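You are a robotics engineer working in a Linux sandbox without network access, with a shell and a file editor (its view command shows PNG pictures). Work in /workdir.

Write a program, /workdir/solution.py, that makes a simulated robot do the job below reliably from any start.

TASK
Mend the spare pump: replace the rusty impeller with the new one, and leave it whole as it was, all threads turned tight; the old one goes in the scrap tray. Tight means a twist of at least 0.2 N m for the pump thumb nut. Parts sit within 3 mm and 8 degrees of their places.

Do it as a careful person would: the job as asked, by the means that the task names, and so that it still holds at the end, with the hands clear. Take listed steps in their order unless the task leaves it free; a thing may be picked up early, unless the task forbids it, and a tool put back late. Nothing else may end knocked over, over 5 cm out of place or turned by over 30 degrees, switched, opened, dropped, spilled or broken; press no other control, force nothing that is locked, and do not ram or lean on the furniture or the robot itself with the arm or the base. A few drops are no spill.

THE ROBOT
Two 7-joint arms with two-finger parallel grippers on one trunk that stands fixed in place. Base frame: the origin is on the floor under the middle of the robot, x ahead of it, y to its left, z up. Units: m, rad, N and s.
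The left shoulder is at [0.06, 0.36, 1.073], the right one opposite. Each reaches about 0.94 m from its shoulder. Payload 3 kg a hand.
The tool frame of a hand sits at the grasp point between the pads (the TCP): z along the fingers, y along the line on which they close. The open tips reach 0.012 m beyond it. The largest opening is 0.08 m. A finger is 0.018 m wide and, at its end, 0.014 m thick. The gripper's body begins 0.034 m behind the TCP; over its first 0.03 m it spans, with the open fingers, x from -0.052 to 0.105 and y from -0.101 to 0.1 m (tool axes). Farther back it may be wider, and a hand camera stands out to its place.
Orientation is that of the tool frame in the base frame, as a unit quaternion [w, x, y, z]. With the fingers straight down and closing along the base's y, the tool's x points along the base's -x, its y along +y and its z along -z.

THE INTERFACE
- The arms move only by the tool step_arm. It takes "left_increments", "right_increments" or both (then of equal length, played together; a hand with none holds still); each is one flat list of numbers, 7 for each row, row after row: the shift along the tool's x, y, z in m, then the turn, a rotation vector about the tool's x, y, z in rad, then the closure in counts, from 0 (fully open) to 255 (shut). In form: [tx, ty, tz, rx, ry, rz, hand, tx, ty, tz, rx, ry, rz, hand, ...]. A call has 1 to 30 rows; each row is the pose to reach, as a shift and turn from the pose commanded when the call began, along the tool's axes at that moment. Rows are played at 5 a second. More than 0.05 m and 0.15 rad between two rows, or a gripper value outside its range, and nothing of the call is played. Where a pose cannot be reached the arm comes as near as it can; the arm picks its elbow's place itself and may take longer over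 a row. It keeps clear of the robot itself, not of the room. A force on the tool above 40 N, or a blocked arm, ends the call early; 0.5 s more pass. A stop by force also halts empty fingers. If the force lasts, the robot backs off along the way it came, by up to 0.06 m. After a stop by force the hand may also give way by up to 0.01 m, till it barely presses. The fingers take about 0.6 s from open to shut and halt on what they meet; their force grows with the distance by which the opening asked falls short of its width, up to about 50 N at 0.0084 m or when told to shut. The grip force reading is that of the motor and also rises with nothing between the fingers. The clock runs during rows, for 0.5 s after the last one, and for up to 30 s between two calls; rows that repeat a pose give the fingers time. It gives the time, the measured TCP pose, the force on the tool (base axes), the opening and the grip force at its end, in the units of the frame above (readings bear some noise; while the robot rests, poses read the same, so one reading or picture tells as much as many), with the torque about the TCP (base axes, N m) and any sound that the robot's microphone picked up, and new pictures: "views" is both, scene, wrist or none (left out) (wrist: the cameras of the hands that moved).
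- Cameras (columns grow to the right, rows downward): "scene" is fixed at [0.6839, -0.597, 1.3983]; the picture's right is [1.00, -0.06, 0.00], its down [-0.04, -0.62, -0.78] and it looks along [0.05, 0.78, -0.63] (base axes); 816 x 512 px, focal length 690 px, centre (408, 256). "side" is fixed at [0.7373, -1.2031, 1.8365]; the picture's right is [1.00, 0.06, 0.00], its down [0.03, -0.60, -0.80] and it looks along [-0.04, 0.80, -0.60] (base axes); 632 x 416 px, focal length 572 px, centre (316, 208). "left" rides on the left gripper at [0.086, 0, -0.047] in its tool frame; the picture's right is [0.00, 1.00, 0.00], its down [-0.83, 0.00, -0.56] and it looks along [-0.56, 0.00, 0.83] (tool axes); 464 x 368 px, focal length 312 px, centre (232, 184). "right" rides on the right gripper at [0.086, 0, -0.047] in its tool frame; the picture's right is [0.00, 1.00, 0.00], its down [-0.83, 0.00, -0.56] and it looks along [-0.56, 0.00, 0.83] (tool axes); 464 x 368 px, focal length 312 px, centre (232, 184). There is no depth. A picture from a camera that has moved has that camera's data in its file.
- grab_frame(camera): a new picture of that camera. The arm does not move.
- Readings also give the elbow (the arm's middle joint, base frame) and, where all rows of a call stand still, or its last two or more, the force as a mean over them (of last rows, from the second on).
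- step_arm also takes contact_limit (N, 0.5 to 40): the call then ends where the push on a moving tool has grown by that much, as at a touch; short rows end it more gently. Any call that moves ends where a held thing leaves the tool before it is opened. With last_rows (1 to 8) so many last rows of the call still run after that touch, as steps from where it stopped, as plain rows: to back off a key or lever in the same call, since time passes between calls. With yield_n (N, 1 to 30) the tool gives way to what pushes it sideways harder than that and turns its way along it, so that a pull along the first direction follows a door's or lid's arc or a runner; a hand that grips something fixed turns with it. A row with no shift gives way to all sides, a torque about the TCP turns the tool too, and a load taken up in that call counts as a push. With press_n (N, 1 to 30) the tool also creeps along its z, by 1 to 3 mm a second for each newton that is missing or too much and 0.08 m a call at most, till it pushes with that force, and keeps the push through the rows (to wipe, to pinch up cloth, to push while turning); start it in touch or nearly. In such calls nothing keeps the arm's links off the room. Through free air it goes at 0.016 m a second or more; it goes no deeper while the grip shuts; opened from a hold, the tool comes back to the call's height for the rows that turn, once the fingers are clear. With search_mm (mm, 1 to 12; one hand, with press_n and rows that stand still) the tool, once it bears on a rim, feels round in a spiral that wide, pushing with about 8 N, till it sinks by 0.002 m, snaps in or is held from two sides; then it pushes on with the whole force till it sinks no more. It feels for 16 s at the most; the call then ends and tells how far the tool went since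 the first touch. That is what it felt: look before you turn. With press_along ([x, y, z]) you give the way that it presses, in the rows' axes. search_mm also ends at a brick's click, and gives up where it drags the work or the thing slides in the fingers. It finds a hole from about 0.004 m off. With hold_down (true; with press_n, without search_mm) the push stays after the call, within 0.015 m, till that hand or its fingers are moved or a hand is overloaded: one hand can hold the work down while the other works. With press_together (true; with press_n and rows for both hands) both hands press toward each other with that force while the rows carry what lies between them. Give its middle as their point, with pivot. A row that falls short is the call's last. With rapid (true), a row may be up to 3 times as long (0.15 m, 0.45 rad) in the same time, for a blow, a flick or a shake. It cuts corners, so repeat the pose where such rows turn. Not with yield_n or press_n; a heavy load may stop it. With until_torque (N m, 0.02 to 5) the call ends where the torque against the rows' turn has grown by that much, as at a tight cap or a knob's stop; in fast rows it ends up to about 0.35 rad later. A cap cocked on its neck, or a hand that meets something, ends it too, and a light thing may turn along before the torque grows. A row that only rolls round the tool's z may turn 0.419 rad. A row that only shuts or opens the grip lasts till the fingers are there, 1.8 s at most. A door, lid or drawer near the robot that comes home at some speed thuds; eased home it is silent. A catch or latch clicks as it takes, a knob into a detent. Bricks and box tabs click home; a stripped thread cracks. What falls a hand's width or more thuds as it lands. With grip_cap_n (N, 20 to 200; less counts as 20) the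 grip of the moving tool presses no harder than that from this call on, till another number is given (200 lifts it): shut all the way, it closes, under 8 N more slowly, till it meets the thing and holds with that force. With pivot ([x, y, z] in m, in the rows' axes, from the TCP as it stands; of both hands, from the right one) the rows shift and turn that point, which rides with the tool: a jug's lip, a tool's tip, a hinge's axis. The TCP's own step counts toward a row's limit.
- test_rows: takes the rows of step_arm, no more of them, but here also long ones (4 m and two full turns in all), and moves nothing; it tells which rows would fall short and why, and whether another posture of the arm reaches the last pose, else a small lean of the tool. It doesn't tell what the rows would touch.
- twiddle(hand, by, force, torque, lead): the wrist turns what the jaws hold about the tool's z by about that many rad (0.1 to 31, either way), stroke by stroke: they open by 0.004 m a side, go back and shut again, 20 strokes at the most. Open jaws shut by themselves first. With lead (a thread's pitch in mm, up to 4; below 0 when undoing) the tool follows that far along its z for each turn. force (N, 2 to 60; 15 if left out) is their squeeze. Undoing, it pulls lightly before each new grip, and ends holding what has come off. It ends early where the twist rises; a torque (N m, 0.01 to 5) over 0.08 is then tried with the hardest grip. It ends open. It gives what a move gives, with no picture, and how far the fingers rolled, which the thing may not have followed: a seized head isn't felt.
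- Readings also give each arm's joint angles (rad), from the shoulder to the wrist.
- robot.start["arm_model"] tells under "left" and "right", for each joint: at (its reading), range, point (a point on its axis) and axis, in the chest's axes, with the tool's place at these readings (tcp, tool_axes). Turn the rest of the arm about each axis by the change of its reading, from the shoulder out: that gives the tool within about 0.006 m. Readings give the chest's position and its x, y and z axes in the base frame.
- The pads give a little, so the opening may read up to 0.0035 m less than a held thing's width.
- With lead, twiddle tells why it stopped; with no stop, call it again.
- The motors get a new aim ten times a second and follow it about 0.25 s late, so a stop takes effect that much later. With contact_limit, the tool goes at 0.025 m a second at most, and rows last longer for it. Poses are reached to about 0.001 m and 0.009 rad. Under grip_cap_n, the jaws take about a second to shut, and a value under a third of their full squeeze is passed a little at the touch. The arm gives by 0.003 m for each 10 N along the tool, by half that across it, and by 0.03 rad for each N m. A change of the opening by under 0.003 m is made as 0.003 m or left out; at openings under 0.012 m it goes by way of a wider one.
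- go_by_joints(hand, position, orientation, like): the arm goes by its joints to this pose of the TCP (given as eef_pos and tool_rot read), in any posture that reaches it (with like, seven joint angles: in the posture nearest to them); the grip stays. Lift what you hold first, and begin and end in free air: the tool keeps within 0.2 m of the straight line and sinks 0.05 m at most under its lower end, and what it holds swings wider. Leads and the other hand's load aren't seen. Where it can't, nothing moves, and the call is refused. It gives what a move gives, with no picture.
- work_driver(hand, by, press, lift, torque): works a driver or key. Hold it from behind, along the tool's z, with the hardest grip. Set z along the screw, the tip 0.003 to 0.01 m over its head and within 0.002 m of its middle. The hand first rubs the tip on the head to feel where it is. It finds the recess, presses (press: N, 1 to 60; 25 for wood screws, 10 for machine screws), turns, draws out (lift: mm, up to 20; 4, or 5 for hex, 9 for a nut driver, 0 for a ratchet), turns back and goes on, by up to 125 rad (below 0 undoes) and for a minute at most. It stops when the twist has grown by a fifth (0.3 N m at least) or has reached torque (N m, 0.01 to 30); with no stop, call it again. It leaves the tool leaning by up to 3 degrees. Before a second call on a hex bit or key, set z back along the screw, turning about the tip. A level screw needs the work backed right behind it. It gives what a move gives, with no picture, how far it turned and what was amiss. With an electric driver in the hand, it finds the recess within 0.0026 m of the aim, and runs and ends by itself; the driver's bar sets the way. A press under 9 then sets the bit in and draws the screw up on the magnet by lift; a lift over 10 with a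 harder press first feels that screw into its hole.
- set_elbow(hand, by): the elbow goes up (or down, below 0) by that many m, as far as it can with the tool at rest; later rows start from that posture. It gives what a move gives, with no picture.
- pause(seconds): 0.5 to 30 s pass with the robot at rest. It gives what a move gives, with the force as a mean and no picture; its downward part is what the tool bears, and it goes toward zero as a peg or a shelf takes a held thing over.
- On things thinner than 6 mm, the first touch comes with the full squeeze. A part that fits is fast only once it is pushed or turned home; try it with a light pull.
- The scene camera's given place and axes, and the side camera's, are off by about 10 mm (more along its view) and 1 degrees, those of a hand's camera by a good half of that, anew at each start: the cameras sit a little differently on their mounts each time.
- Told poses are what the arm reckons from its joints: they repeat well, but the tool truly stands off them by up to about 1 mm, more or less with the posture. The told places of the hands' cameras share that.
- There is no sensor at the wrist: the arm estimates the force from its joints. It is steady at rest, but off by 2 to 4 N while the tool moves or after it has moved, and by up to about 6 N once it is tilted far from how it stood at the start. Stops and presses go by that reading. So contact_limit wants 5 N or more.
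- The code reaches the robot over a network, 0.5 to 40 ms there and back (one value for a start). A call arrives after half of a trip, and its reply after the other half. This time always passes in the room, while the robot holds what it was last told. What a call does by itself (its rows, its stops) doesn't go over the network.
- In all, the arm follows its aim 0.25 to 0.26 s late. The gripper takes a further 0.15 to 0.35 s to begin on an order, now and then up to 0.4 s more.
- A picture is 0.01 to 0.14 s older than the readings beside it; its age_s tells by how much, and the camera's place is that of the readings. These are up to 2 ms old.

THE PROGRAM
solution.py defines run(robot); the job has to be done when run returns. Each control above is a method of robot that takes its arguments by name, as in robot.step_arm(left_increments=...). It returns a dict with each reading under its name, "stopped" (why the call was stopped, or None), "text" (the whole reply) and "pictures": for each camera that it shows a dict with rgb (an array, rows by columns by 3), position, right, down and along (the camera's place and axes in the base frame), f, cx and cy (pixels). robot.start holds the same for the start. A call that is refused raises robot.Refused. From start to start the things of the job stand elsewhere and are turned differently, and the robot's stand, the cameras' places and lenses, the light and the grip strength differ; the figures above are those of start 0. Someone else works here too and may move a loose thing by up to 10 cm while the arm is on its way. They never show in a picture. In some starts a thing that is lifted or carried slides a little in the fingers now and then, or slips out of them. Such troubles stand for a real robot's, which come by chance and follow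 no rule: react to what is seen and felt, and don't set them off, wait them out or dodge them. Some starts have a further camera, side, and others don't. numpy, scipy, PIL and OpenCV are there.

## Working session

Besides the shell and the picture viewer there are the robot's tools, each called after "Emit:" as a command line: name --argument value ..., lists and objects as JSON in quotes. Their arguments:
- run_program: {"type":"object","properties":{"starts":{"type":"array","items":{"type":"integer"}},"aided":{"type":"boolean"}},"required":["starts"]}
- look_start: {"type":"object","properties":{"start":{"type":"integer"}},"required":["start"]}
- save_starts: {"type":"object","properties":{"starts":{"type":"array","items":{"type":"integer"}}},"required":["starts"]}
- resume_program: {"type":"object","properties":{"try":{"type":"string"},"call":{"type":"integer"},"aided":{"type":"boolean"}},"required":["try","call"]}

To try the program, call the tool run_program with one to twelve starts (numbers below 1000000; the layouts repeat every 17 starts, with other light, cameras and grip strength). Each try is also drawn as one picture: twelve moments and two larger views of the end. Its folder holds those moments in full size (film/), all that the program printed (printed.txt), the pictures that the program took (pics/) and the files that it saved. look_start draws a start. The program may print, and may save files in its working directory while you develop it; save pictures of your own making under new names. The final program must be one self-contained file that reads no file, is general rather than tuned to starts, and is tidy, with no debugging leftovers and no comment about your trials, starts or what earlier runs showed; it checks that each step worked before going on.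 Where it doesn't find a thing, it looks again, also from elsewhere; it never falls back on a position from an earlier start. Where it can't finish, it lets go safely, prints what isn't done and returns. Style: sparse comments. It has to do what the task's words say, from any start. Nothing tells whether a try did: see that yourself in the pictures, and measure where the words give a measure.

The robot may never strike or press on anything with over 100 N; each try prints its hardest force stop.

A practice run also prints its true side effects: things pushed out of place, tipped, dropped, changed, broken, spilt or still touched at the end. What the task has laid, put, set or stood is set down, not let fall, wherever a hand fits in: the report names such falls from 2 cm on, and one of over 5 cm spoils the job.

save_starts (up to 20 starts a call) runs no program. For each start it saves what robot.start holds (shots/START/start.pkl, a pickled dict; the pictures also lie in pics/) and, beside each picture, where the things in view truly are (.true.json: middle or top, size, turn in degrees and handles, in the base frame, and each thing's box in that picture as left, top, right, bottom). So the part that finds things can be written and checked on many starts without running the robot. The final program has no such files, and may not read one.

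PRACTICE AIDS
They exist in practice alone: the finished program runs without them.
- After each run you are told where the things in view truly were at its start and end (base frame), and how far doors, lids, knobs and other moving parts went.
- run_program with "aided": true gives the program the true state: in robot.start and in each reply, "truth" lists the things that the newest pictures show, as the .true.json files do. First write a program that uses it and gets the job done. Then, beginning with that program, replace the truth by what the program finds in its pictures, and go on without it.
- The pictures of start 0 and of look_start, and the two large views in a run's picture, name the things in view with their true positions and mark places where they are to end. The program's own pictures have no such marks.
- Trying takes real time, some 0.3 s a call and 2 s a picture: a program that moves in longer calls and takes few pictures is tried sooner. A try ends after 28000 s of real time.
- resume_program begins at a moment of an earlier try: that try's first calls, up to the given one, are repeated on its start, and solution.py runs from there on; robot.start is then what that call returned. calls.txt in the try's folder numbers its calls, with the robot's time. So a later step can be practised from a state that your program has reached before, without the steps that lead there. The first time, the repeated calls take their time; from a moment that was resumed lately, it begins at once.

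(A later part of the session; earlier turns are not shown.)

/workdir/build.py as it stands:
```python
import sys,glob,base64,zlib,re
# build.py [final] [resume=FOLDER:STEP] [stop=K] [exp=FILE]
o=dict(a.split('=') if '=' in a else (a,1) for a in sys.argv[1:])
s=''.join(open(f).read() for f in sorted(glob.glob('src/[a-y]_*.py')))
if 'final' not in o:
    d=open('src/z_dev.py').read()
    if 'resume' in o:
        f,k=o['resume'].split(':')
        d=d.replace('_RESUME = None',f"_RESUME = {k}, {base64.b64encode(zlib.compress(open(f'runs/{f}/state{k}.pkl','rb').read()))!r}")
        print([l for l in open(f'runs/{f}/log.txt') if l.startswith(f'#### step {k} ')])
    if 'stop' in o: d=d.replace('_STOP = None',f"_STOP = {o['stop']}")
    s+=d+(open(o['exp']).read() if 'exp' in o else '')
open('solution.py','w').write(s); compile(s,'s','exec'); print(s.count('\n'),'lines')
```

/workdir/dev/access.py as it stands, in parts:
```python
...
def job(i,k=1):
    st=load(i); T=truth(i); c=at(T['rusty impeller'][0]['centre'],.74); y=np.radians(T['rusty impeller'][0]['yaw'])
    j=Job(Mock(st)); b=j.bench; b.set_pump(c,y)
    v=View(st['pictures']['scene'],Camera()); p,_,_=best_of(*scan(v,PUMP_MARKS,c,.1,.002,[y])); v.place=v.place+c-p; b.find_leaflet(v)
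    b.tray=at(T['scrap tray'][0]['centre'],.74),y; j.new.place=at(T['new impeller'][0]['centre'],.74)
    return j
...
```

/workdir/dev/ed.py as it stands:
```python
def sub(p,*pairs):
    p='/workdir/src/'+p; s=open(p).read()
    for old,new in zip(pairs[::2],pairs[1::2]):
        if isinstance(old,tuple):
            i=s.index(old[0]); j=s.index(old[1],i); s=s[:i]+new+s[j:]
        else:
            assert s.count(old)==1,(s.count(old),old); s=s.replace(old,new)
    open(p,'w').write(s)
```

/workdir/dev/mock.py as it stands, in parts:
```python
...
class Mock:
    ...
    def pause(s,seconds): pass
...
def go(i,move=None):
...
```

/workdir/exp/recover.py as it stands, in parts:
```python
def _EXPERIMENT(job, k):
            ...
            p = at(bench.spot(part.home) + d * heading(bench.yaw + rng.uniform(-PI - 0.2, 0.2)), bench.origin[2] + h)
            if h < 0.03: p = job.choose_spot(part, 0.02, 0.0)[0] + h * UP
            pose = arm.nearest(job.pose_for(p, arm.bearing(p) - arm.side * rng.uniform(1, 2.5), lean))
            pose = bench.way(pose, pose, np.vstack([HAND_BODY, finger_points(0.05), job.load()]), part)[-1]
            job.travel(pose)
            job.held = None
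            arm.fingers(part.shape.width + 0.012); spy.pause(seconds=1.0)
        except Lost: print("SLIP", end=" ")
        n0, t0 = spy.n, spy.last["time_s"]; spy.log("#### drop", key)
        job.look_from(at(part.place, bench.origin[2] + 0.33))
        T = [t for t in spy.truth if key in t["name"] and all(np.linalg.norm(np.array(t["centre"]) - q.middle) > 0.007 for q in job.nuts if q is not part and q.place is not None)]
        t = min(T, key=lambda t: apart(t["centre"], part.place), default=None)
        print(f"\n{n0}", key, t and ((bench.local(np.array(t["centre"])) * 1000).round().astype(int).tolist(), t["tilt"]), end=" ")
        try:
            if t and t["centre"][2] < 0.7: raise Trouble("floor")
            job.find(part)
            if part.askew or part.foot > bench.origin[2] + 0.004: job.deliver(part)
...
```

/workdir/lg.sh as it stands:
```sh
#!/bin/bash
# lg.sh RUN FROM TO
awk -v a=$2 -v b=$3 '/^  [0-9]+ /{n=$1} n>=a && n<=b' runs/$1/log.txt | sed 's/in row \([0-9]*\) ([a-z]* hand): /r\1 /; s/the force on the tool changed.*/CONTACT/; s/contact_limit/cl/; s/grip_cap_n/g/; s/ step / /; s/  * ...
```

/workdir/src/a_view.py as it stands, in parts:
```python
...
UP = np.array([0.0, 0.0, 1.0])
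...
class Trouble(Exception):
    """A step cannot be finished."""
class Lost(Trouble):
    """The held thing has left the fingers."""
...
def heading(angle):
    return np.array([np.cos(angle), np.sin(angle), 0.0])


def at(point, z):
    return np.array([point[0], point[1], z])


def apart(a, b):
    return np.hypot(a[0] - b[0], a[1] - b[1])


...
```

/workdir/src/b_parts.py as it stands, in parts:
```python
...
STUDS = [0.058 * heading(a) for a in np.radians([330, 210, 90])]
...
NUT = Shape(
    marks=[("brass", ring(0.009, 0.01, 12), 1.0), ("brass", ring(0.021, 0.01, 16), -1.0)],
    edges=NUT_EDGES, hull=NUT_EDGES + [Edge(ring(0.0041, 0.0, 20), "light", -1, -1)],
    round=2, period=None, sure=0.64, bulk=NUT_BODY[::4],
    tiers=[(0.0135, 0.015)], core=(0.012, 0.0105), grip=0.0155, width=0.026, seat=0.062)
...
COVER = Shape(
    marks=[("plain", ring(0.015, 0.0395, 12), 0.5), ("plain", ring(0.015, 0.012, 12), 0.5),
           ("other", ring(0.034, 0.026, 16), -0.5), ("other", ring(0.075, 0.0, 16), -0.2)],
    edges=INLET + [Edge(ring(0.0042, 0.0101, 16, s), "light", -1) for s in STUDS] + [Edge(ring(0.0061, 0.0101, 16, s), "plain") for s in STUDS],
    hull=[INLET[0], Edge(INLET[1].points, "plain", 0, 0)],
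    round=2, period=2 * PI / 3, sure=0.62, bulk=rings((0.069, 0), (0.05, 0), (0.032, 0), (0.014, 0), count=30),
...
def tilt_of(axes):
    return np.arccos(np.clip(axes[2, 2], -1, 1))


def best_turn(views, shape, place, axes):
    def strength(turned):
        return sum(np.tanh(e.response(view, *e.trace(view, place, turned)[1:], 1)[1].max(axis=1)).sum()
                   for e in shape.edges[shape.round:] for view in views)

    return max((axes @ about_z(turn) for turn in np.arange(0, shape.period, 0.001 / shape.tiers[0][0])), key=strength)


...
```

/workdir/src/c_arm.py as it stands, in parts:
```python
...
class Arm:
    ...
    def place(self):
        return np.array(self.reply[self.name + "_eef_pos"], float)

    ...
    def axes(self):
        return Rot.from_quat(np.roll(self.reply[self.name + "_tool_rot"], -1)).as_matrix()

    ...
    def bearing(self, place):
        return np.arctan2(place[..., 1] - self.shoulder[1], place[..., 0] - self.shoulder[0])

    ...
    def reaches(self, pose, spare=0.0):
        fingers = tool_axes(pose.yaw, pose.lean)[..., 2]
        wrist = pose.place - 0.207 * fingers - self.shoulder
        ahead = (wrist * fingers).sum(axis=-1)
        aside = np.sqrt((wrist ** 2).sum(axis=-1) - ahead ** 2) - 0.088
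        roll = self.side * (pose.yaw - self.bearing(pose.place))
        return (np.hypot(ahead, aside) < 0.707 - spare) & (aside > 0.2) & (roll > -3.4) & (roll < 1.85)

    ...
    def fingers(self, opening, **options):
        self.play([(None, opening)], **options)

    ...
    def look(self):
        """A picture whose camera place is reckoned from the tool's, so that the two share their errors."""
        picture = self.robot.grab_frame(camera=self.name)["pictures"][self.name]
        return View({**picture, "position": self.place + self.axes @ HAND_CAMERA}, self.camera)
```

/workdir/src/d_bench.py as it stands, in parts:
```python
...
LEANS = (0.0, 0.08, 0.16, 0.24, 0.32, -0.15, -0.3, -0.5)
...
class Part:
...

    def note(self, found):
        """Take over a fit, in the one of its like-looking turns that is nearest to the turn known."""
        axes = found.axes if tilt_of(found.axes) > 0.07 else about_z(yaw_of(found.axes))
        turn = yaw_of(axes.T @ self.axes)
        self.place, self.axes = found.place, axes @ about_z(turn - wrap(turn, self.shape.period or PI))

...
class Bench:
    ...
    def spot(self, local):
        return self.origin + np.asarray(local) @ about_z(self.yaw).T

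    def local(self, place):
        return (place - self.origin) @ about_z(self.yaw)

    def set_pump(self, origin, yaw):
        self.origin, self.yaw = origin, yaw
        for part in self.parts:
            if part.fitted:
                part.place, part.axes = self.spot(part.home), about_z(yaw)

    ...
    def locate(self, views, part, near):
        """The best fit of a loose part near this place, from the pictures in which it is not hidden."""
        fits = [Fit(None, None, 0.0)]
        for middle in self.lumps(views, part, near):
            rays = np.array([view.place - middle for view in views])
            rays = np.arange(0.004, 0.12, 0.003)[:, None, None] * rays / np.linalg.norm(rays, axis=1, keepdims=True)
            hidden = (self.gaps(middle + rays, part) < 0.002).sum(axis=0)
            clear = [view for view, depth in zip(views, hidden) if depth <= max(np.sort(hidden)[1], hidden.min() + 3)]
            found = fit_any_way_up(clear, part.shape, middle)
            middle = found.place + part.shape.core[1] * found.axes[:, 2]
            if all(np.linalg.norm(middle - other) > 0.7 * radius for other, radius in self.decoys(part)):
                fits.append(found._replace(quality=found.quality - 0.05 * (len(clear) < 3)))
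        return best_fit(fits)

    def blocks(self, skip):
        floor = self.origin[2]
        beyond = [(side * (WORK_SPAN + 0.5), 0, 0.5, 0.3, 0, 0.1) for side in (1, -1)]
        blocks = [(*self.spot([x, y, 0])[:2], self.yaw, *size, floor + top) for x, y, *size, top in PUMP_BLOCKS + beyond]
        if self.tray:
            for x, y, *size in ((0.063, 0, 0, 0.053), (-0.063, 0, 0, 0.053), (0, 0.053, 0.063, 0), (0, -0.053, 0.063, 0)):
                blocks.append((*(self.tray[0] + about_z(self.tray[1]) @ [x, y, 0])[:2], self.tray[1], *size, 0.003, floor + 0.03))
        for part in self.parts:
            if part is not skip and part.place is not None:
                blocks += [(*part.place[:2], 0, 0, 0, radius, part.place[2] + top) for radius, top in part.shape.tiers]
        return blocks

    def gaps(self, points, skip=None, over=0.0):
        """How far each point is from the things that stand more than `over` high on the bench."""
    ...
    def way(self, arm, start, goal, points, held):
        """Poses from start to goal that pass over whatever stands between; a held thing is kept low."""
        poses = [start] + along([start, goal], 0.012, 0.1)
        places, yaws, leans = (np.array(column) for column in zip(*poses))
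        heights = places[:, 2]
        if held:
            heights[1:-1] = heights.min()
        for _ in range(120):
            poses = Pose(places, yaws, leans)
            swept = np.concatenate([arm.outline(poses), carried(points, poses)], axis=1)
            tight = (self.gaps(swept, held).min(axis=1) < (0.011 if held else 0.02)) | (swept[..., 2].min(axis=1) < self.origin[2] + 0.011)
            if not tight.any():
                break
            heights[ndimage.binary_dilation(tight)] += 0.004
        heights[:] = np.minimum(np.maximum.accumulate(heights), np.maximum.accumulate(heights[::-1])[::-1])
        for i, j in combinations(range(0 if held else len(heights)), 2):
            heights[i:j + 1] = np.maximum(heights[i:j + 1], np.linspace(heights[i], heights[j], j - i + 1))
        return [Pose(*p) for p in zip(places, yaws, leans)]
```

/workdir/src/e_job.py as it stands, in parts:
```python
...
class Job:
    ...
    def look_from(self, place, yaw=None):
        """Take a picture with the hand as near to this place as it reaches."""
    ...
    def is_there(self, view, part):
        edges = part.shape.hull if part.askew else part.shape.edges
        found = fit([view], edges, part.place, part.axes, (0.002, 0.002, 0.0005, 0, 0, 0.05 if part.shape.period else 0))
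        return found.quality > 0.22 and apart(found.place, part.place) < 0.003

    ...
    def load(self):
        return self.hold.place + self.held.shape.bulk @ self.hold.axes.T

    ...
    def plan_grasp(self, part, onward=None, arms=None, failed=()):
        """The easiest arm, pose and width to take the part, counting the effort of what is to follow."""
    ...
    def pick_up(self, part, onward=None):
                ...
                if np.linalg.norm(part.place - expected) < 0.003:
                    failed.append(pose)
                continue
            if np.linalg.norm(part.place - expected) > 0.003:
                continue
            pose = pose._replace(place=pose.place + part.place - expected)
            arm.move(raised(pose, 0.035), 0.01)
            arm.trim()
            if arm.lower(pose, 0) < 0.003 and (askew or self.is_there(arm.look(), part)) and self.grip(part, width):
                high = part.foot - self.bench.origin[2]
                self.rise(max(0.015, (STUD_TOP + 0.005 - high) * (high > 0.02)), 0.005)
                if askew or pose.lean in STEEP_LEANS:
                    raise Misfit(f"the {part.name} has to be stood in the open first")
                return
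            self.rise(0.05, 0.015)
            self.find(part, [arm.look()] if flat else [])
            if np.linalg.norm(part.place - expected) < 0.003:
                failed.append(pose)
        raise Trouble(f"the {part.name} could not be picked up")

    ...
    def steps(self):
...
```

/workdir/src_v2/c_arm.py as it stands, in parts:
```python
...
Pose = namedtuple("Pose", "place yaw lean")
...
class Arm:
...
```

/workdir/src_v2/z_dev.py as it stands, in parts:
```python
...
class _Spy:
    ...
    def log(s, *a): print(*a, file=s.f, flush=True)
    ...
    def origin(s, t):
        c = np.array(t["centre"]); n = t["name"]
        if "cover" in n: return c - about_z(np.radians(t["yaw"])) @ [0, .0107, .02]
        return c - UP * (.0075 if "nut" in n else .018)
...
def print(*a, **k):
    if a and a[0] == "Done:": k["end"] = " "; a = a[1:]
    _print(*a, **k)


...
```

```bash
cd /workdir && python3 - <<'E'
import sys; sys.path[:0]=['dev']
from access import *
for i in range(17):
    j=job(i); b=j.bench
    P=b.spot([0.03,.09,.016])
    print(i,b.origin[:2].round(2),round(np.degrees(b.yaw)),'leaf',round(b.leaflet,3),[[l for l in sorted(LEANS) if a.reaches(Pose(P,a.bearing(P),l))][:1] for a in j.arms],'new',b.local(j.new.place)[:2].round(2),'tray',b.local(b.tray[0])[:2].round(2))
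E
grep -h "slipped\|left the tool" runs/01[3-8]*/log.txt | cut -c1-220; grep -l "slipped\|left the tool" runs/0*/log.txt
```

```text
0 [0.73 0.04] -45 leaf 0.178 [[], [0.16]] new [ 0.14 -0.07] tray [-0.26  0.02]
1 [ 0.73 -0.1 ] -45 leaf 0.16 [[0.16], []] new [-0.11 -0.13] tray [-0.26  0.03]
2 [ 0.66 -0.1 ] -45 leaf 0.157 [[-0.15], [0.16]] new [ 0.03 -0.13] tray [-0.26  0.03]
3 [ 0.7  -0.14] -45 leaf 0.118 [[0.0], []] new [ 0.12 -0.08] tray [-0.26  0.02]
4 [ 0.66 -0.03] -45 leaf 0.136 [[0.0], [0.0]] new [-0.11 -0.14] tray [-0.26  0.03]
5 [ 0.64 -0.09] -90 leaf 0.103 [[-0.3], [0.24]] new [0.16 0.03] tray [-0.26  0.03]
6 [ 0.66 -0.03] -45 leaf 0.109 [[0.0], [0.0]] new [-0.1  -0.14] tray [-0.26  0.03]
7 [ 0.7  -0.14] -45 leaf 0.13 [[0.0], []] new [ 0.18 -0.05] tray [-0.26  0.02]
8 [ 0.7  -0.07] -45 leaf 0.112 [[0.08], [0.24]] new [ 0.24 -0.02] tray [-0.26  0.02]
9 [ 0.77 -0.07] -45 leaf 0.133 [[], []] new [ 0.12 -0.12] tray [-0.26  0.02]
10 [ 0.66 -0.1 ] -45 leaf 0.112 [[-0.15], [0.16]] new [ 0.15 -0.02] tray [-0.26  0.03]
11 [0.63 0.  ] -45 leaf 0.106 [[0.0], [-0.3]] new [ 0.18 -0.  ] tray [-0.26  0.03]
12 [ 0.66 -0.1 ] -45 leaf 0.127 [[-0.15], [0.16]] new [ 0.1  -0.14] tray [-0.26  0.03]
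13 [ 0.66 -0.03] -45 leaf 0.139 [[0.0], [0.0]] new [ 0.22 -0.01] tray [-0.26  0.03]
14 [ 0.77 -0.07] -45 leaf 0.103 [[], []] new [ 0.09 -0.14] tray [-0.26  0.02]
15 [ 0.7  -0.07] -45 leaf 0.097 [[0.08], [0.24]] new [ 0.23 -0.14] tray [-0.26  0.02]
16 [ 0.7  -0.07] -45 leaf 0.148 [[0.08], [0.24]] new [ 0.24 -0.08] tray [-0.26  0.02]
  140 t303.2 l step n13 [0.7195 0.03   0.8726] e [100.7  75.8  52.3] y7 l-0.00 F [1.8, -0.7, 0.1] w 0.0257  T[ 11.9   8.4 -80.6] y-45.0 t0  in row 3 (left hand): the held thing left the tool
! put_aside Lost('the cover slipped from the fingers')
  337 t615.3 r step n28 [ 0.4896 -0.0021  0.815 ] e [-80.7 -19.9 -31.4] y225 l0.00 F [-1.2, 0.6, -0.8] w 0.0  T[-23.6 -36.9 -74.5] y-138.0 t180  in row 4 (right hand): the held thing left the tool
! insert Lost('the thumb nut 2 slipped from the fingers')
  107 t220.7 r step n30 [ 0.6091 -0.0188  0.843 ] e [ 6.5 -7.7  8.7] y-6 l-0.00 F [-1.1, 0.4, 0.3] w 0.0  T[  0.9  -3.2 -96.5] y-31.0 t0  in row 26 (right hand): the held thing left the tool
runs/016_start0/log.txt
runs/016_start11/log.txt
runs/017_start16/log.txt
```

```bash
cd /workdir && python3 - <<'E'
import sys; sys.path[:0]=['dev']
from ed import sub
sub('d_bench.py',
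'''            if part is not skip and part.place is not None:
                blocks += [(*part.place[:2], 0, 0, 0, radius, part.place[2] + top) for radius, top in part.shape.tiers]
''','''            if part is not skip and part.place is not None:
                blocks += [(*top[:2], 0, 0, 0, radius, top[2]) for top, radius in part.columns()]
''',
'''    def note(self, found):''','''    def columns(self):
        """Tops and radii of upright cylinders that hold the part."""
        axis = self.axes[:, 2]
        columns = [(self.place + top * axis + (radius * np.hypot(*axis[:2]) + top * max(0, -axis[2])) * UP, radius) for radius, top in self.shape.tiers]
        if self.fitted and self.shape is COVER:
            return [(columns[0][0] + stud, 0.011) for stud in STUDS @ self.axes.T] + [(columns[0][0], 0.052), columns[1]]
        return columns

    def note(self, found):''')
E
cat > exp/slips.py <<'E'

_travel, _play, _deliver = Job.travel, Arm.play, Job.deliver
def _t(self, goal, opening=None):
    part, spy = self.held, self.robot
    if not part or part.askew or self.slips >= _MOST[part.name.split()[0]] or apart(goal.place, self.arm.place) < 0.03: return _travel(self, goal, opening)
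    self.slips += 1; arm = self.arm
    def play(steps, **o):
        del arm.play
        k = self.rng.integers(0, len(steps))
        arm.play(steps[:k] + [(p, self.hold.width + 0.008) for p, _ in steps[k:k + 3]])
        part.place = arm.place + arm.axes @ self.hold.place; self.held = None
        arm.fingers(self.hold.width + 0.012); spy.pause(seconds=1.0)
        self.look_from(at(part.place, self.bench.origin[2] + 0.3))
        key = part.name.replace("thumb ", "").split()[0]
        T = [t for t in spy.truth if key in t["name"] and "centre" in t and all(np.linalg.norm(np.array(t["centre"]) - q.middle) > 0.007 for q in self.nuts if q is not part and q.place is not None)]
        t = min(T, key=lambda t: apart(t["centre"], part.place), default=None)
        mm = lambda p: ",".join(str(round(1000 * v)) for v in self.bench.local(np.array(p)))
        print(f"\n{spy.n}", key, mm(part.place), "->", t and f'{mm(t["centre"])} t{t["tilt"]}', end=" "); spy.log("#### drop", key)
        if t and t["centre"][2] < 0.7: raise Trouble("floor")
        e = Lost("dropped"); e.seen = 1
        raise e
    arm.play = play
    return _travel(self, goal, opening)
def _d(self, part, *a):
    if part in self.gone: return
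    self.slips = 0
    try: _deliver(self, part, *a)
    except Trouble as e:
        print("FAIL", self.robot.n, e, end=" ")
        if part.shape is not NUT or self.held or part.fitted or part.place[2] > 0.79: raise
        self.gone.append(part)
Job.travel, Job.deliver = _t, _d
_MOST = dict(thumb=1, cover=2, rusty=2, new=2)
def _EXPERIMENT(job, k):
    if not hasattr(job, "rng"): job.rng = np.random.default_rng(int(abs(job.arm.place[0]) * 1e7) + k); job.gone = []
_p2 = print
def print(*a, **k):
    if a and a[0] == "!" and "stood in the open" in a[-1]: return _p2("regrasp", end=" ")
    _p2(*a, **k)
E
python3 build.py exp=exp/slips.py; python3 - <<'E'
import sys; sys.path[:0]=['dev']
import mock; mock.go(5)
E
```

```text
1552 lines
5|591s 284c 28p lf0.103|r0.00 292 (0.19,-0.05)|r0.00 292 (-0.06,-0.14)|r0.00 90 (-0.15,-0.13)|r0.00 0 (0.10,-0.14)|l|r|r|r|r|r
```

Emit:
run_program --starts '[0,1,2,4,11,14]' --aided true

```text
start 0: the program ran to its end; ended at 140 s after 72 calls; force stops 0; side effects: sp nut on the floor; picture: runs/020_start0/film.png
truly, at the start (base frame, m): new impeller middle [0.777, -0.11, 0.758], turned -174.0 degrees; clear pump cover middle [0.74, 0.047, 0.812], turned -45.0 degrees; pump thumb nut middle [0.773, 0.08, 0.809], turned -45.0 degrees; pump thumb nut middle [0.676, 0.054, 0.809], turned -45.0 degrees; pump thumb nut middle [0.747, -0.017, 0.809], turned -45.0 degrees; rusty impeller middle [0.732, 0.039, 0.791], turned -45.0 degrees; scrap top [0.566, 0.24, 0.744], turned -45.0 degrees; scrap tray middle [0.566, 0.24, 0.755], turned -45.0 degrees
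truly, at the end (base frame, m): new impeller middle [0.777, -0.11, 0.758], turned -174.0 degrees; clear pump cover middle [0.74, 0.047, 0.812], turned -45.0 degrees; pump thumb nut middle [0.773, 0.08, 0.809], turned -45.0 degrees; pump thumb nut middle [0.676, 0.054, 0.809], turned -45.0 degrees; pump thumb nut middle [3.583, 1.845, 0.013], turned 4.0 degrees; rusty impeller middle [0.732, 0.039, 0.791], turned -45.0 degrees; scrap top [0.566, 0.24, 0.744], turned -45.0 degrees
0 
71 nut 15,-42,89 -> 679,2895,-726 t90 ! 71 put_aside Trouble('floor')
FAIL 71 floor Stopped: floor. Not done: 1; 2; 3; 4; 5; 6; 7; 8; 9; 10

start 1: the program ran to its end; ended at 803 s after 484 calls; force stops 0; side effects: none; picture: runs/020_start1/film.png
truly, at the start (base frame, m): new impeller middle [0.56, -0.119, 0.758], turned -129.0 degrees; clear pump cover middle [0.74, -0.095, 0.812], turned -45.0 degrees; pump thumb nut middle [0.773, -0.062, 0.809], turned -45.0 degrees; pump thumb nut middle [0.676, -0.088, 0.809], turned -45.0 degrees; pump thumb nut middle [0.747, -0.159, 0.809], turned -45.0 degrees; rusty impeller middle [0.732, -0.103, 0.791], turned -45.0 degrees; scrap top [0.566, 0.099, 0.744], turned -45.0 degrees; scrap tray middle [0.566, 0.099, 0.755], turned -45.0 degrees; leaflet middle [0.855, 0.139, 0.873], turned -46.0 degrees
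truly, at the end (base frame, m): new impeller middle [0.732, -0.103, 0.791], turned -164.0 degrees; clear pump cover middle [0.74, -0.096, 0.812], turned -45.0 degrees; pump thumb nut middle [0.761, -0.091, 0.809], turned -45.0 degrees; pump thumb nut middle [0.5, 0.002, 0.748], turned 138.0 degrees; pump thumb nut middle [0.824, -0.308, 0.748], turned 138.0 degrees; rusty impeller middle [0.564, 0.095, 0.762], turned -56.0 degrees; scrap top [0.566, 0.099, 0.744], turned -45.0 degrees
0 
72 nut 50,-28,142 -> 49,-29,76 t0 1 
121 nut -240,-90,22 -> -239,-90,7 t0 2 
157 nut -18,-57,83 -> -12,-122,6 t180 regrasp regrasp 3 
196 cover 50,-70,94 -> 24,-90,47 t31 regrasp regrasp 4 
227 rusty -219,18,54 -> -198,16,47 t0 
247 rusty -225,19,54 -> -245,13,21 t0 slid 264 rusty impeller [ 0.6 -0.  -0.5]
5 
284 new -66,-81,89 -> -75,-97,17 t0 
305 new -1,0,114 -> 21,-167,23 t11 regrasp regrasp 6 
362 cover 31,-45,91 -> 54,-65,60 t62 regrasp regrasp ! 380 put_aside Lost('the cover slipped from the fingers')
regrasp regrasp 
423 cover 84,-119,67 -> 87,-115,19 t0 7 
462 nut 1,57,167 -> 11,29,68 t180 no: 473 is_there thumb nut 3
! 481 pick_up Trouble('no hand can get at the thumb nut 3')
FAIL 481 no hand can get at the thumb nut 3 Stopped: no hand can get at the thumb nut 3. Not done: 8; 9; 10

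start 2: the program ran to its end; ended at 933 s after 547 calls; force stops 0; side effects: none; picture: runs/020_start2/film.png
truly, at the start (base frame, m): new impeller middle [0.596, -0.216, 0.758], turned -163.0 degrees; clear pump cover middle [0.669, -0.095, 0.812], turned -45.0 degrees; pump thumb nut middle [0.702, -0.062, 0.809], turned -45.0 degrees; pump thumb nut middle [0.605, -0.088, 0.809], turned -45.0 degrees; pump thumb nut middle [0.676, -0.159, 0.809], turned -45.0 degrees; rusty impeller middle [0.661, -0.103, 0.791], turned -45.0 degrees; scrap top [0.495, 0.099, 0.744], turned -45.0 degrees; scrap tray middle [0.495, 0.099, 0.755], turned -45.0 degrees; leaflet middle [0.796, 0.118, 0.873], turned -44.0 degrees
truly, at the end (base frame, m): new impeller middle [0.661, -0.103, 0.791], turned -40.0 degrees; clear pump cover middle [0.665, -0.113, 0.812], turned -165.0 degrees; pump thumb nut middle [0.718, 0.022, 0.747], turned -144.0 degrees; pump thumb nut middle [0.605, -0.088, 0.809], turned -129.0 degrees; pump thumb nut middle [0.722, -0.176, 0.753], turned 138.0 degrees; rusty impeller middle [0.491, 0.097, 0.762], turned -114.0 degrees; scrap top [0.495, 0.099, 0.744], turned -45.0 degrees
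0 
72 nut 59,-25,104 -> 95,-9,14 t90 ! 80 pick_up Trouble('no hand can get at the thumb nut 1')
FAIL 80 no hand can get at the thumb nut 1 1 
108 nut -52,-31,137 -> -49,-29,77 t0 2 
157 nut 52,50,75 -> -47,128,7 t180 ! 165 pick_up Trouble('no hand can get at the thumb nut 3')
FAIL 165 no hand can get at the thumb nut 3 3 
175 cover 150,-90,22 -> 151,-80,20 t0 4 
193 rusty -20,2,94 -> 1,0,51 t0 
213 rusty -19,2,90 -> 1,0,51 t0 no: 226 is_there rusty impeller
no: 240 is_there rusty impeller
no: 254 is_there rusty impeller
no: 268 is_there rusty impeller
no: 285 is_there rusty impeller
no: 299 is_there rusty impeller
no: 313 is_there rusty impeller
slid 331 rusty impeller [0.2 0.  0.1]
5 
351 new 0,0,66 -> -1,1,50 t0 no: 364 is_there new impeller
slid 381 new impeller [0.4 0.  0.2]
6 
405 cover 60,-36,91 -> 121,-78,20 t0 
426 cover 0,0,148 -> 29,20,81 t19 regrasp regrasp 7 8 
476 nut -50,-28,167 -> -127,-161,14 t90 regrasp regrasp 9 10

start 4: the program ran to its end; ended at 1096 s after 622 calls; force stops 0; side effects: none; picture: runs/020_start4/film.png
truly, at the start (base frame, m): new impeller middle [0.484, -0.047, 0.758], turned 18.0 degrees; clear pump cover middle [0.669, -0.024, 0.812], turned -45.0 degrees; pump thumb nut middle [0.702, 0.009, 0.809], turned -45.0 degrees; pump thumb nut middle [0.605, -0.017, 0.809], turned -45.0 degrees; pump thumb nut middle [0.676, -0.088, 0.809], turned -45.0 degrees; rusty impeller middle [0.661, -0.032, 0.791], turned -45.0 degrees; scrap top [0.495, 0.17, 0.744], turned -45.0 degrees; scrap tray middle [0.495, 0.17, 0.755], turned -45.0 degrees; leaflet middle [0.818, 0.146, 0.873], turned -51.0 degrees
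truly, at the end (base frame, m): new impeller middle [0.661, -0.032, 0.791], turned 19.0 degrees; clear pump cover middle [0.669, -0.025, 0.812], turned -45.0 degrees; pump thumb nut middle [0.702, 0.009, 0.809], turned 107.0 degrees; pump thumb nut middle [0.605, -0.017, 0.809], turned -63.0 degrees; pump thumb nut middle [0.676, -0.088, 0.809], turned 80.0 degrees; rusty impeller middle [0.491, 0.166, 0.762], turned -66.0 degrees; scrap top [0.495, 0.17, 0.744], turned -45.0 degrees
0 
72 nut 105,-29,47 -> 97,-29,8 t0 1 
108 nut -50,-30,143 -> -50,-29,77 t0 2 
157 nut 165,5,27 -> 145,11,8 t0 3 
175 cover 0,0,156 -> -1,11,72 t0 
195 cover 0,-1,156 -> 1,11,72 t0 4 
226 rusty -261,19,55 -> -240,17,22 t0 slid 271 rusty impeller [ 0.4 -0.  -1.1]
5 
291 new -72,-86,58 -> -80,-96,18 t0 
314 new 0,0,120 -> 0,0,51 t0 slid 330 new impeller [0.5 0.  0.1]
6 
351 cover 0,0,91 -> -7,-85,50 t35 regrasp regrasp 
385 cover 87,-121,64 -> 95,-117,20 t0 7 
422 nut 143,11,59 -> 144,10,8 t0 8 
480 nut -48,-43,92 -> -44,-115,7 t180 regrasp regrasp regrasp regrasp 9 
577 nut 96,-29,59 -> 97,-29,8 t0 10

start 11: the program ran to its end; ended at 256 s after 123 calls; force stops 0; side effects: sp nut on the floor; picture: runs/020_start11/film.png
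truly, at the start (base frame, m): new impeller middle [0.754, -0.126, 0.758], turned -125.0 degrees; clear pump cover middle [0.634, 0.011, 0.812], turned -45.0 degrees; pump thumb nut middle [0.667, 0.044, 0.809], turned -45.0 degrees; pump thumb nut middle [0.57, 0.018, 0.809], turned -45.0 degrees; pump thumb nut middle [0.641, -0.053, 0.809], turned -45.0 degrees; rusty impeller middle [0.626, 0.003, 0.791], turned -45.0 degrees; scrap top [0.46, 0.205, 0.744], turned -45.0 degrees; scrap tray middle [0.46, 0.205, 0.755], turned -45.0 degrees
truly, at the end (base frame, m): new impeller middle [0.754, -0.126, 0.758], turned -125.0 degrees; clear pump cover middle [0.634, 0.011, 0.812], turned -45.0 degrees; pump thumb nut middle [0.667, 0.044, 0.809], turned -45.0 degrees; pump thumb nut middle [-0.361, -1.729, 0.014], turned 71.0 degrees; pump thumb nut middle [0.47, -0.039, 0.748], turned 152.0 degrees; rusty impeller middle [0.626, 0.003, 0.791], turned -45.0 degrees; scrap top [0.46, 0.205, 0.744], turned -45.0 degrees
0 
73 nut 46,-34,119 -> 51,-29,77 t0 1 
122 nut -89,-64,75 -> 388,-1647,-726 t90 ! 122 put_aside Trouble('floor')
FAIL 122 floor Stopped: floor. Not done: 2; 3; 4; 5; 6; 7; 8; 9; 10

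start 14: the program ran to its end; ended at 723 s after 459 calls; force stops 0; side effects: none; picture: runs/020_start14/film.png
truly, at the start (base frame, m): new impeller middle [0.732, -0.228, 0.758], turned 7.0 degrees; clear pump cover middle [0.775, -0.06, 0.812], turned -45.0 degrees; pump thumb nut middle [0.808, -0.026, 0.809], turned -45.0 degrees; pump thumb nut middle [0.711, -0.052, 0.809], turned -45.0 degrees; pump thumb nut middle [0.782, -0.123, 0.809], turned -45.0 degrees; rusty impeller middle [0.767, -0.067, 0.791], turned -45.0 degrees; scrap top [0.601, 0.134, 0.744], turned -45.0 degrees; leaflet middle [0.83, 0.154, 0.873], turned -43.0 degrees; scrap tray middle [0.601, 0.134, 0.755], turned -45.0 degrees
truly, at the end (base frame, m): new impeller middle [0.767, -0.067, 0.791], turned 15.0 degrees; clear pump cover middle [0.61, -0.113, 0.76], turned -94.0 degrees; pump thumb nut middle [0.915, -0.06, 0.753], turned -26.0 degrees; pump thumb nut middle [0.779, 0.047, 0.748], turned 165.0 degrees; pump thumb nut middle [0.812, -0.241, 0.748], turned 125.0 degrees; rusty impeller middle [0.6, 0.129, 0.762], turned -97.0 degrees; scrap top [0.606, 0.131, 0.744], turned -45.0 degrees
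0 
72 nut 170,-101,22 -> 154,-92,8 t0 1 
108 nut -50,-30,160 -> -72,89,8 t0 2 
180 nut 53,15,100 -> 100,109,13 t90 ! 188 pick_up Trouble('no hand can get at the thumb nut 3')
FAIL 188 no hand can get at the thumb nut 3 3 
198 cover -21,-95,91 -> -79,-143,20 t180 4 
216 rusty -256,21,53 -> -229,19,34 t24 regrasp regrasp 
249 rusty -257,21,54 -> -257,23,22 t0 no: 262 is_there rusty impeller
5 
300 new 1,0,66 -> 0,0,51 t0 no: 313 is_there new impeller
no: 327 is_there new impeller
no: 341 is_there new impeller
no: 355 is_there new impeller
no: 377 is_there new impeller
no: 391 is_there new impeller
no: 405 is_there new impeller
no: 419 is_there new impeller
no: 433 is_there new impeller
no: 447 is_there new impeller
! 456 pick_up Trouble('the new impeller could not be picked up')
FAIL 456 the new impeller could not be picked up Stopped: the new impeller could not be picked up. Not done: 6; 7; 8; 9; 10
```

```bash
cd /workdir && ./lg.sh 020_start1 64 72 170; echo; ./lg.sh 020_start4 167 175 170; echo; ./lg.sh 020_start14 300 328 170 | grep -E '^[=>!]|cl=|g='; echo;  ./lg.sh 020_start2 213 331 170 | grep -E '^[=!]|cl=|g='
```

```text
 64 t123.4 r n15 g=200 [0.7477 -0.1589 0.8255] e [-0.3 0.5 0.4] y-82 l0.00 F [-1.0, -0.1, -0.1] w 0.0255 
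 65 t126.7 r n13 [0.7478 -0.1588 0.8257] e [-0.2 0.6 -0.4] y210 l0.00 F [0.4, 1.4, 0.9] w 0.0255 
 66 t127.8 r n3 [0.7479 -0.1594 0.8303] e [-0.1 0. 0.2] y210 l0.00 F [-0.2, 1.9, -0.1] w 0.0255 
 67 t129.4 r n5 [0.7477 -0.1589 0.8441] e [-0.3 0.5 -0.] y210 l0.00 F [-0.4, 0.4, 0.1] w 0.0255 T[-0.7 -0.1 -15.6] y137.0 t1 
> put_aside thumb nut 1
 68 t132.4 r n3 [0.7481 -0.1586 0.8975] e [0.1 0.8 -0.6] y210 l0.00 F [-0.1, 0.4, 0.0] w 0.0335 cpu1.9 T[-1.1 -0.4 -88.] y138.0 t0 
 69 t133.5 r n1 [0.748 -0.1588 0.8978] e [0. 0.6 -0.3] y210 l0.00 F [0.5, 0.1, 0.1] w 0.0374 
 70 t135.1 r paus n1 seconds=1.0 [0.748 -0.1588 0.8978] e [0. 0.6 -0.3] y210 l0.00 F [0.4, 0.0, 0.1] w 0.0374 
 71 t138.8 r n15 [0.7479 -0.158 1.0404] e [-0.2 0.6 -0.1] y16 l0.00 F [0.6, 1.0, -0.3] w 0.0796 
 72 pic right
#### drop nut
> find thumb nut 1

 167 t354.4 r n11 [0.6615 -0.0314 0.8568] e [0.6 0.4 -0.3] y45 l0.00 F [-0.2, 0.5, 1.5] w 0.048 
 168 t357.4 r n12 cl=6 [0.6606 -0.0319 0.8224] e [-0.3 -0.1 0.3] y45 l0.00 F [-0.5, -1.8, 0.1] w 0.048 
 169 t359.0 r n1 g=200 [0.6606 -0.0319 0.8224] e [-0.3 -0.1 0.3] y45 l0.00 F [-0.5, -1.5, 0.4] w 0.0357 
= grip True [(0.27, [0.7, -0.3, 0.9])]
 170 t361.3 r n9 [0.66 -0.0314 0.8541] e [-0.9 0.4 -0.] y45 l0.00 F [-0.2, -1.5, -1.2] w 0.0357 T[0.4 -0.2 -30.1] y-45.0 t0 
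> put_aside cover
 171 t362.8 r n4 [0.6605 -0.0323 0.9264] e [-0.4 -0.5 0.3] y45 l0.00 F [-0.7, -1.5, 0.6] w 0.0437 T[-0.1 0.7 -134.4] y-45.0 t0 
 172 t364.0 r n1 [0.6604 -0.0313 0.9264] e [-0.5 0.5 0.3] y45 l0.00 F [-1.0, -1.4, 1.0] w 0.0478 
 173 t365.5 r paus n1 seconds=1.0 [0.6604 -0.0313 0.9265] e [-0.5 0.5 0.4] y45 l0.00 F [-1.0, -1.5, 1.0] w 0.0478 
 174 t367.4 r n7 [0.6597 -0.032 1.0406] e [-1.1 0.1 0.5] y29 l0.00 F [-0.6, -1.0, 0.1] w 0.0798 
 175 pic right
#### drop cover
> find cover

> find new impeller
= circle 0.57 [0.7673 -0.0672 0.7735] t0 T[-0.3 0.1 -0.5] y15.0 t0
> pick_up new impeller
= is_there True [(0.3, [0.3, 0.2, -0.1])]
 312 t545.3 r n12 cl=6 [0.7674 -0.0669 0.8061] e [0.1 0.3 -0.4] y22 l0.00 F [0.2, 0.8, 0.4] w 0.0307 
= is_there False [(0.17, [-0.2, -0.3, -0.0])]
> find new impeller
= circle 0.58 [0.7673 -0.067 0.7736] t0 T[-0.3 -0.1 -0.6] y15.0 t0
= is_there True [(0.34, [0.0, -0.5, -0.0])]
 326 t563.7 r n12 cl=6 [0.7676 -0.067 0.8065] e [0.3 0. -0.1] y-53 l0.00 F [-0.6, -0.5, 0.4] w 0.0302 
= is_there False [(0.15, [-0.4, -0.0, -0.0])]
> find new impeller

= circle 0.56 [0.6603 -0.1018 0.7733] t0 T[0.6 -1.1 -0.3] y-47.0 t0
= is_there True [(0.33, [-0.0, -0.2, -0.0])]
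 225 t445.0 r n12 cl=6 [0.6603 -0.1017 0.8059] e [-0. 0.1 -0.4] y22 l0.00 F [0.4, -1.2, 0.3] w 0.03 
= is_there False [(0.21, [0.0, -0.0, -0.0])]
= circle 0.55 [0.6604 -0.1018 0.7734] t0 T[0.6 -1.2 -0.4] y-47.0 t0
= is_there True [(0.3, [0.2, -0.2, -0.0])]
 239 t462.5 r n12 cl=6 [0.6601 -0.1013 0.8062] e [-0.3 0.5 -0.2] y98 l0.00 F [-0.3, -0.6, 0.7] w 0.03 
= is_there False [(0.15, [-0.1, -0.1, 0.0])]
= circle 0.57 [0.6602 -0.1018 0.7733] t0 T[0.8 -1.2 -0.3] y-47.0 t0
= is_there True [(0.29, [0.1, -0.1, -0.0])]
 253 t480.1 r n12 cl=6 [0.66 -0.102 0.8067] e [-0.2 -0.2 0.4] y-53 l0.00 F [-0.4, 0.9, 1.0] w 0.0304 
= is_there False [(0.2, [0.2, -0.4, 0.1])]
= circle 0.56 [0.6604 -0.1021 0.7732] t0 T[0.5 -1. -0.2] y-47.0 t0
= is_there True [(0.26, [-0.1, 0.3, 0.1])]
 267 t497.6 r n12 cl=6 [0.6606 -0.1025 0.8066] e [0.2 -0.4 0.4] y172 l0.00 F [0.6, -0.7, 1.3] w 0.03 
= is_there False [(0.16, [-0.7, 0.2, 0.0])]
= circle 0.56 [0.6605 -0.1019 0.7732] t0 T[0.6 -1.1 -0.2] y-47.0 t0
= is_there True [(0.34, [-0.1, -2.1, 0.2])]
 284 t522.0 l n12 cl=6 [0.6603 -0.102 0.806] e [-0.2 -0.1 -0.2] y-120 l0.00 F [-0.2, -0.8, 0.4] w 0.0308 
= is_there False [(0.19, [-0.3, -1.9, 0.2])]
= circle 0.57 [0.6606 -0.1037 0.7738] t0 T[0.4 0.8 -0.8] y-47.0 t0
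= is_there True [(0.22, [-0.1, -0.1, 0.0])]
 298 t539.8 l n12 cl=6 [0.6604 -0.1043 0.8086] e [-0.2 -0.6 -0.1] y-15 l0.32 F [1.2, -1.5, 2.1] w 0.03 
= is_there False [(0.21, [-0.5, 0.0, -0.1])]
= circle 0.56 [0.6607 -0.1035 0.7737] t0 T[0.3 0.5 -0.7] y-47.0 t0
= is_there True [(0.27, [-0.2, -0.3, -0.0])]
 312 t559.0 l n12 cl=6 [0.6609 -0.1039 0.8087] e [0.2 -0.4 0.1] y60 l0.32 F [0.7, 0.6, 1.9] w 0.0304 
= is_there False [(0.14, [-0.4, -0.2, 0.1])]
= circle 0.55 [0.6607 -0.1038 0.7737] t0 T[0.3 0.7 -0.7] y-47.0 t0
= is_there True [(0.37, [0.3, 0.6, 0.1])]
 326 t577.9 l n12 cl=6 [0.6603 -0.1042 0.8085] e [-0.4 -0.4 0.] y60 l-0.30 F [-0.9, -0.4, 0.2] w 0.0304 
= is_there True [(0.26, [-0.2, 0.4, 0.0])]
 328 t579.1 l n1 g=200 [0.6603 -0.1043 0.8085] e [-0.4 -0.5 0.] y60 l-0.30 F [-0.3, -1.6, -0.6] w 0.0182 
= grip True [(0.26, [-0.2, 0.4, 0.0])]
= hold [-10.9 -0. 33.1] lean-0.288 [(0.32, [-0.3, -0.0, 0.1]), (0.49, [-4.2, 0.5, -0.0]), (0.33, [3.5, -0.5, 0.2]), (0.33, [-0.2, 0.0, 3.5]), (0.18, [1.3, -0.2, 0.1])] SL
```

```bash
cd /workdir && python3 - <<'E'
import sys; sys.path[:0]=['dev']
from ed import sub
sub('d_bench.py',
'''            heights[1:-1] = heights.min()
''','''            heights[1:-1] = heights.min()
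        direct = heights.copy()
''',
'''            heights[ndimage.binary_dilation(tight)] += 0.004
''','''            heights[tight] += 0.004
        heights[:] = np.maximum(heights, ndimage.maximum_filter1d(heights * (heights > direct), 3))
''',
'''            middle = found.place + part.shape.core[1] * found.axes[:, 2]
''','''            if part.shape.period and tilt_of(found.axes) < 0.14:
                found = found._replace(axes=best_turn(clear, part.shape, found.place, found.axes))
            middle = found.place + part.shape.core[1] * found.axes[:, 2]
''')
sub('e_job.py',"(askew or self.is_there(arm.look(), part))","(failed or not flat or self.is_there(arm.look(), part))")
E
cat > dev/acc2.py <<'E'
from access import *
import lib
O=[o for o in sum((pickle.load(open(f'tmp/acc{k}.pkl','rb')) for k in (0,1)),[]) if o[5] is None and o[1]==2][:110]
J=[job(i) for i in range(17)]
def test(tag):
    ok=0;n_=0
    for i,k,loc,kind,g,r in O:
        j=J[i]; b=j.bench; b.set_pump(b.origin,b.yaw); n=j.nuts[k]
        for q in j.nuts[:k]: q.place=None
        P=b.spot(loc); z=.006*(b.gaps(P+.001*UP,n)<1e-6)
        n.axes=Rot.from_rotvec(np.radians(kind)*heading(i)).as_matrix(); n.place=P+UP*(z+{0:.0105,90:.0134,180:.0045}[kind])-.0105*n.axes[:,2]
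        try: j.plan_grasp(n); ok+=1
        except Trouble: pass
    print(tag,ok,len(O),flush=True)
if sys.argv[1]=='a':
    test('base')
    for j in J: j.bench.leaflet+=.015
    test('leaf+15')
    for j in J: j.bench.leaflet+=.3
    test('noleaf')
else:
    R=Arm.reaches; Arm.reaches=lambda s,p,sp=0:R(s,p,sp-.01); test('reach+10')
    Arm.reaches=lambda s,p,sp=0:R(s,p,sp-.2); test('reach inf')
E
(python3 dev/acc2.py a & python3 dev/acc2.py b; wait)
```

```text
base 10 110
reach+10 17 110
leaf+15 23 110
reach inf 33 110
noleaf 64 110
```

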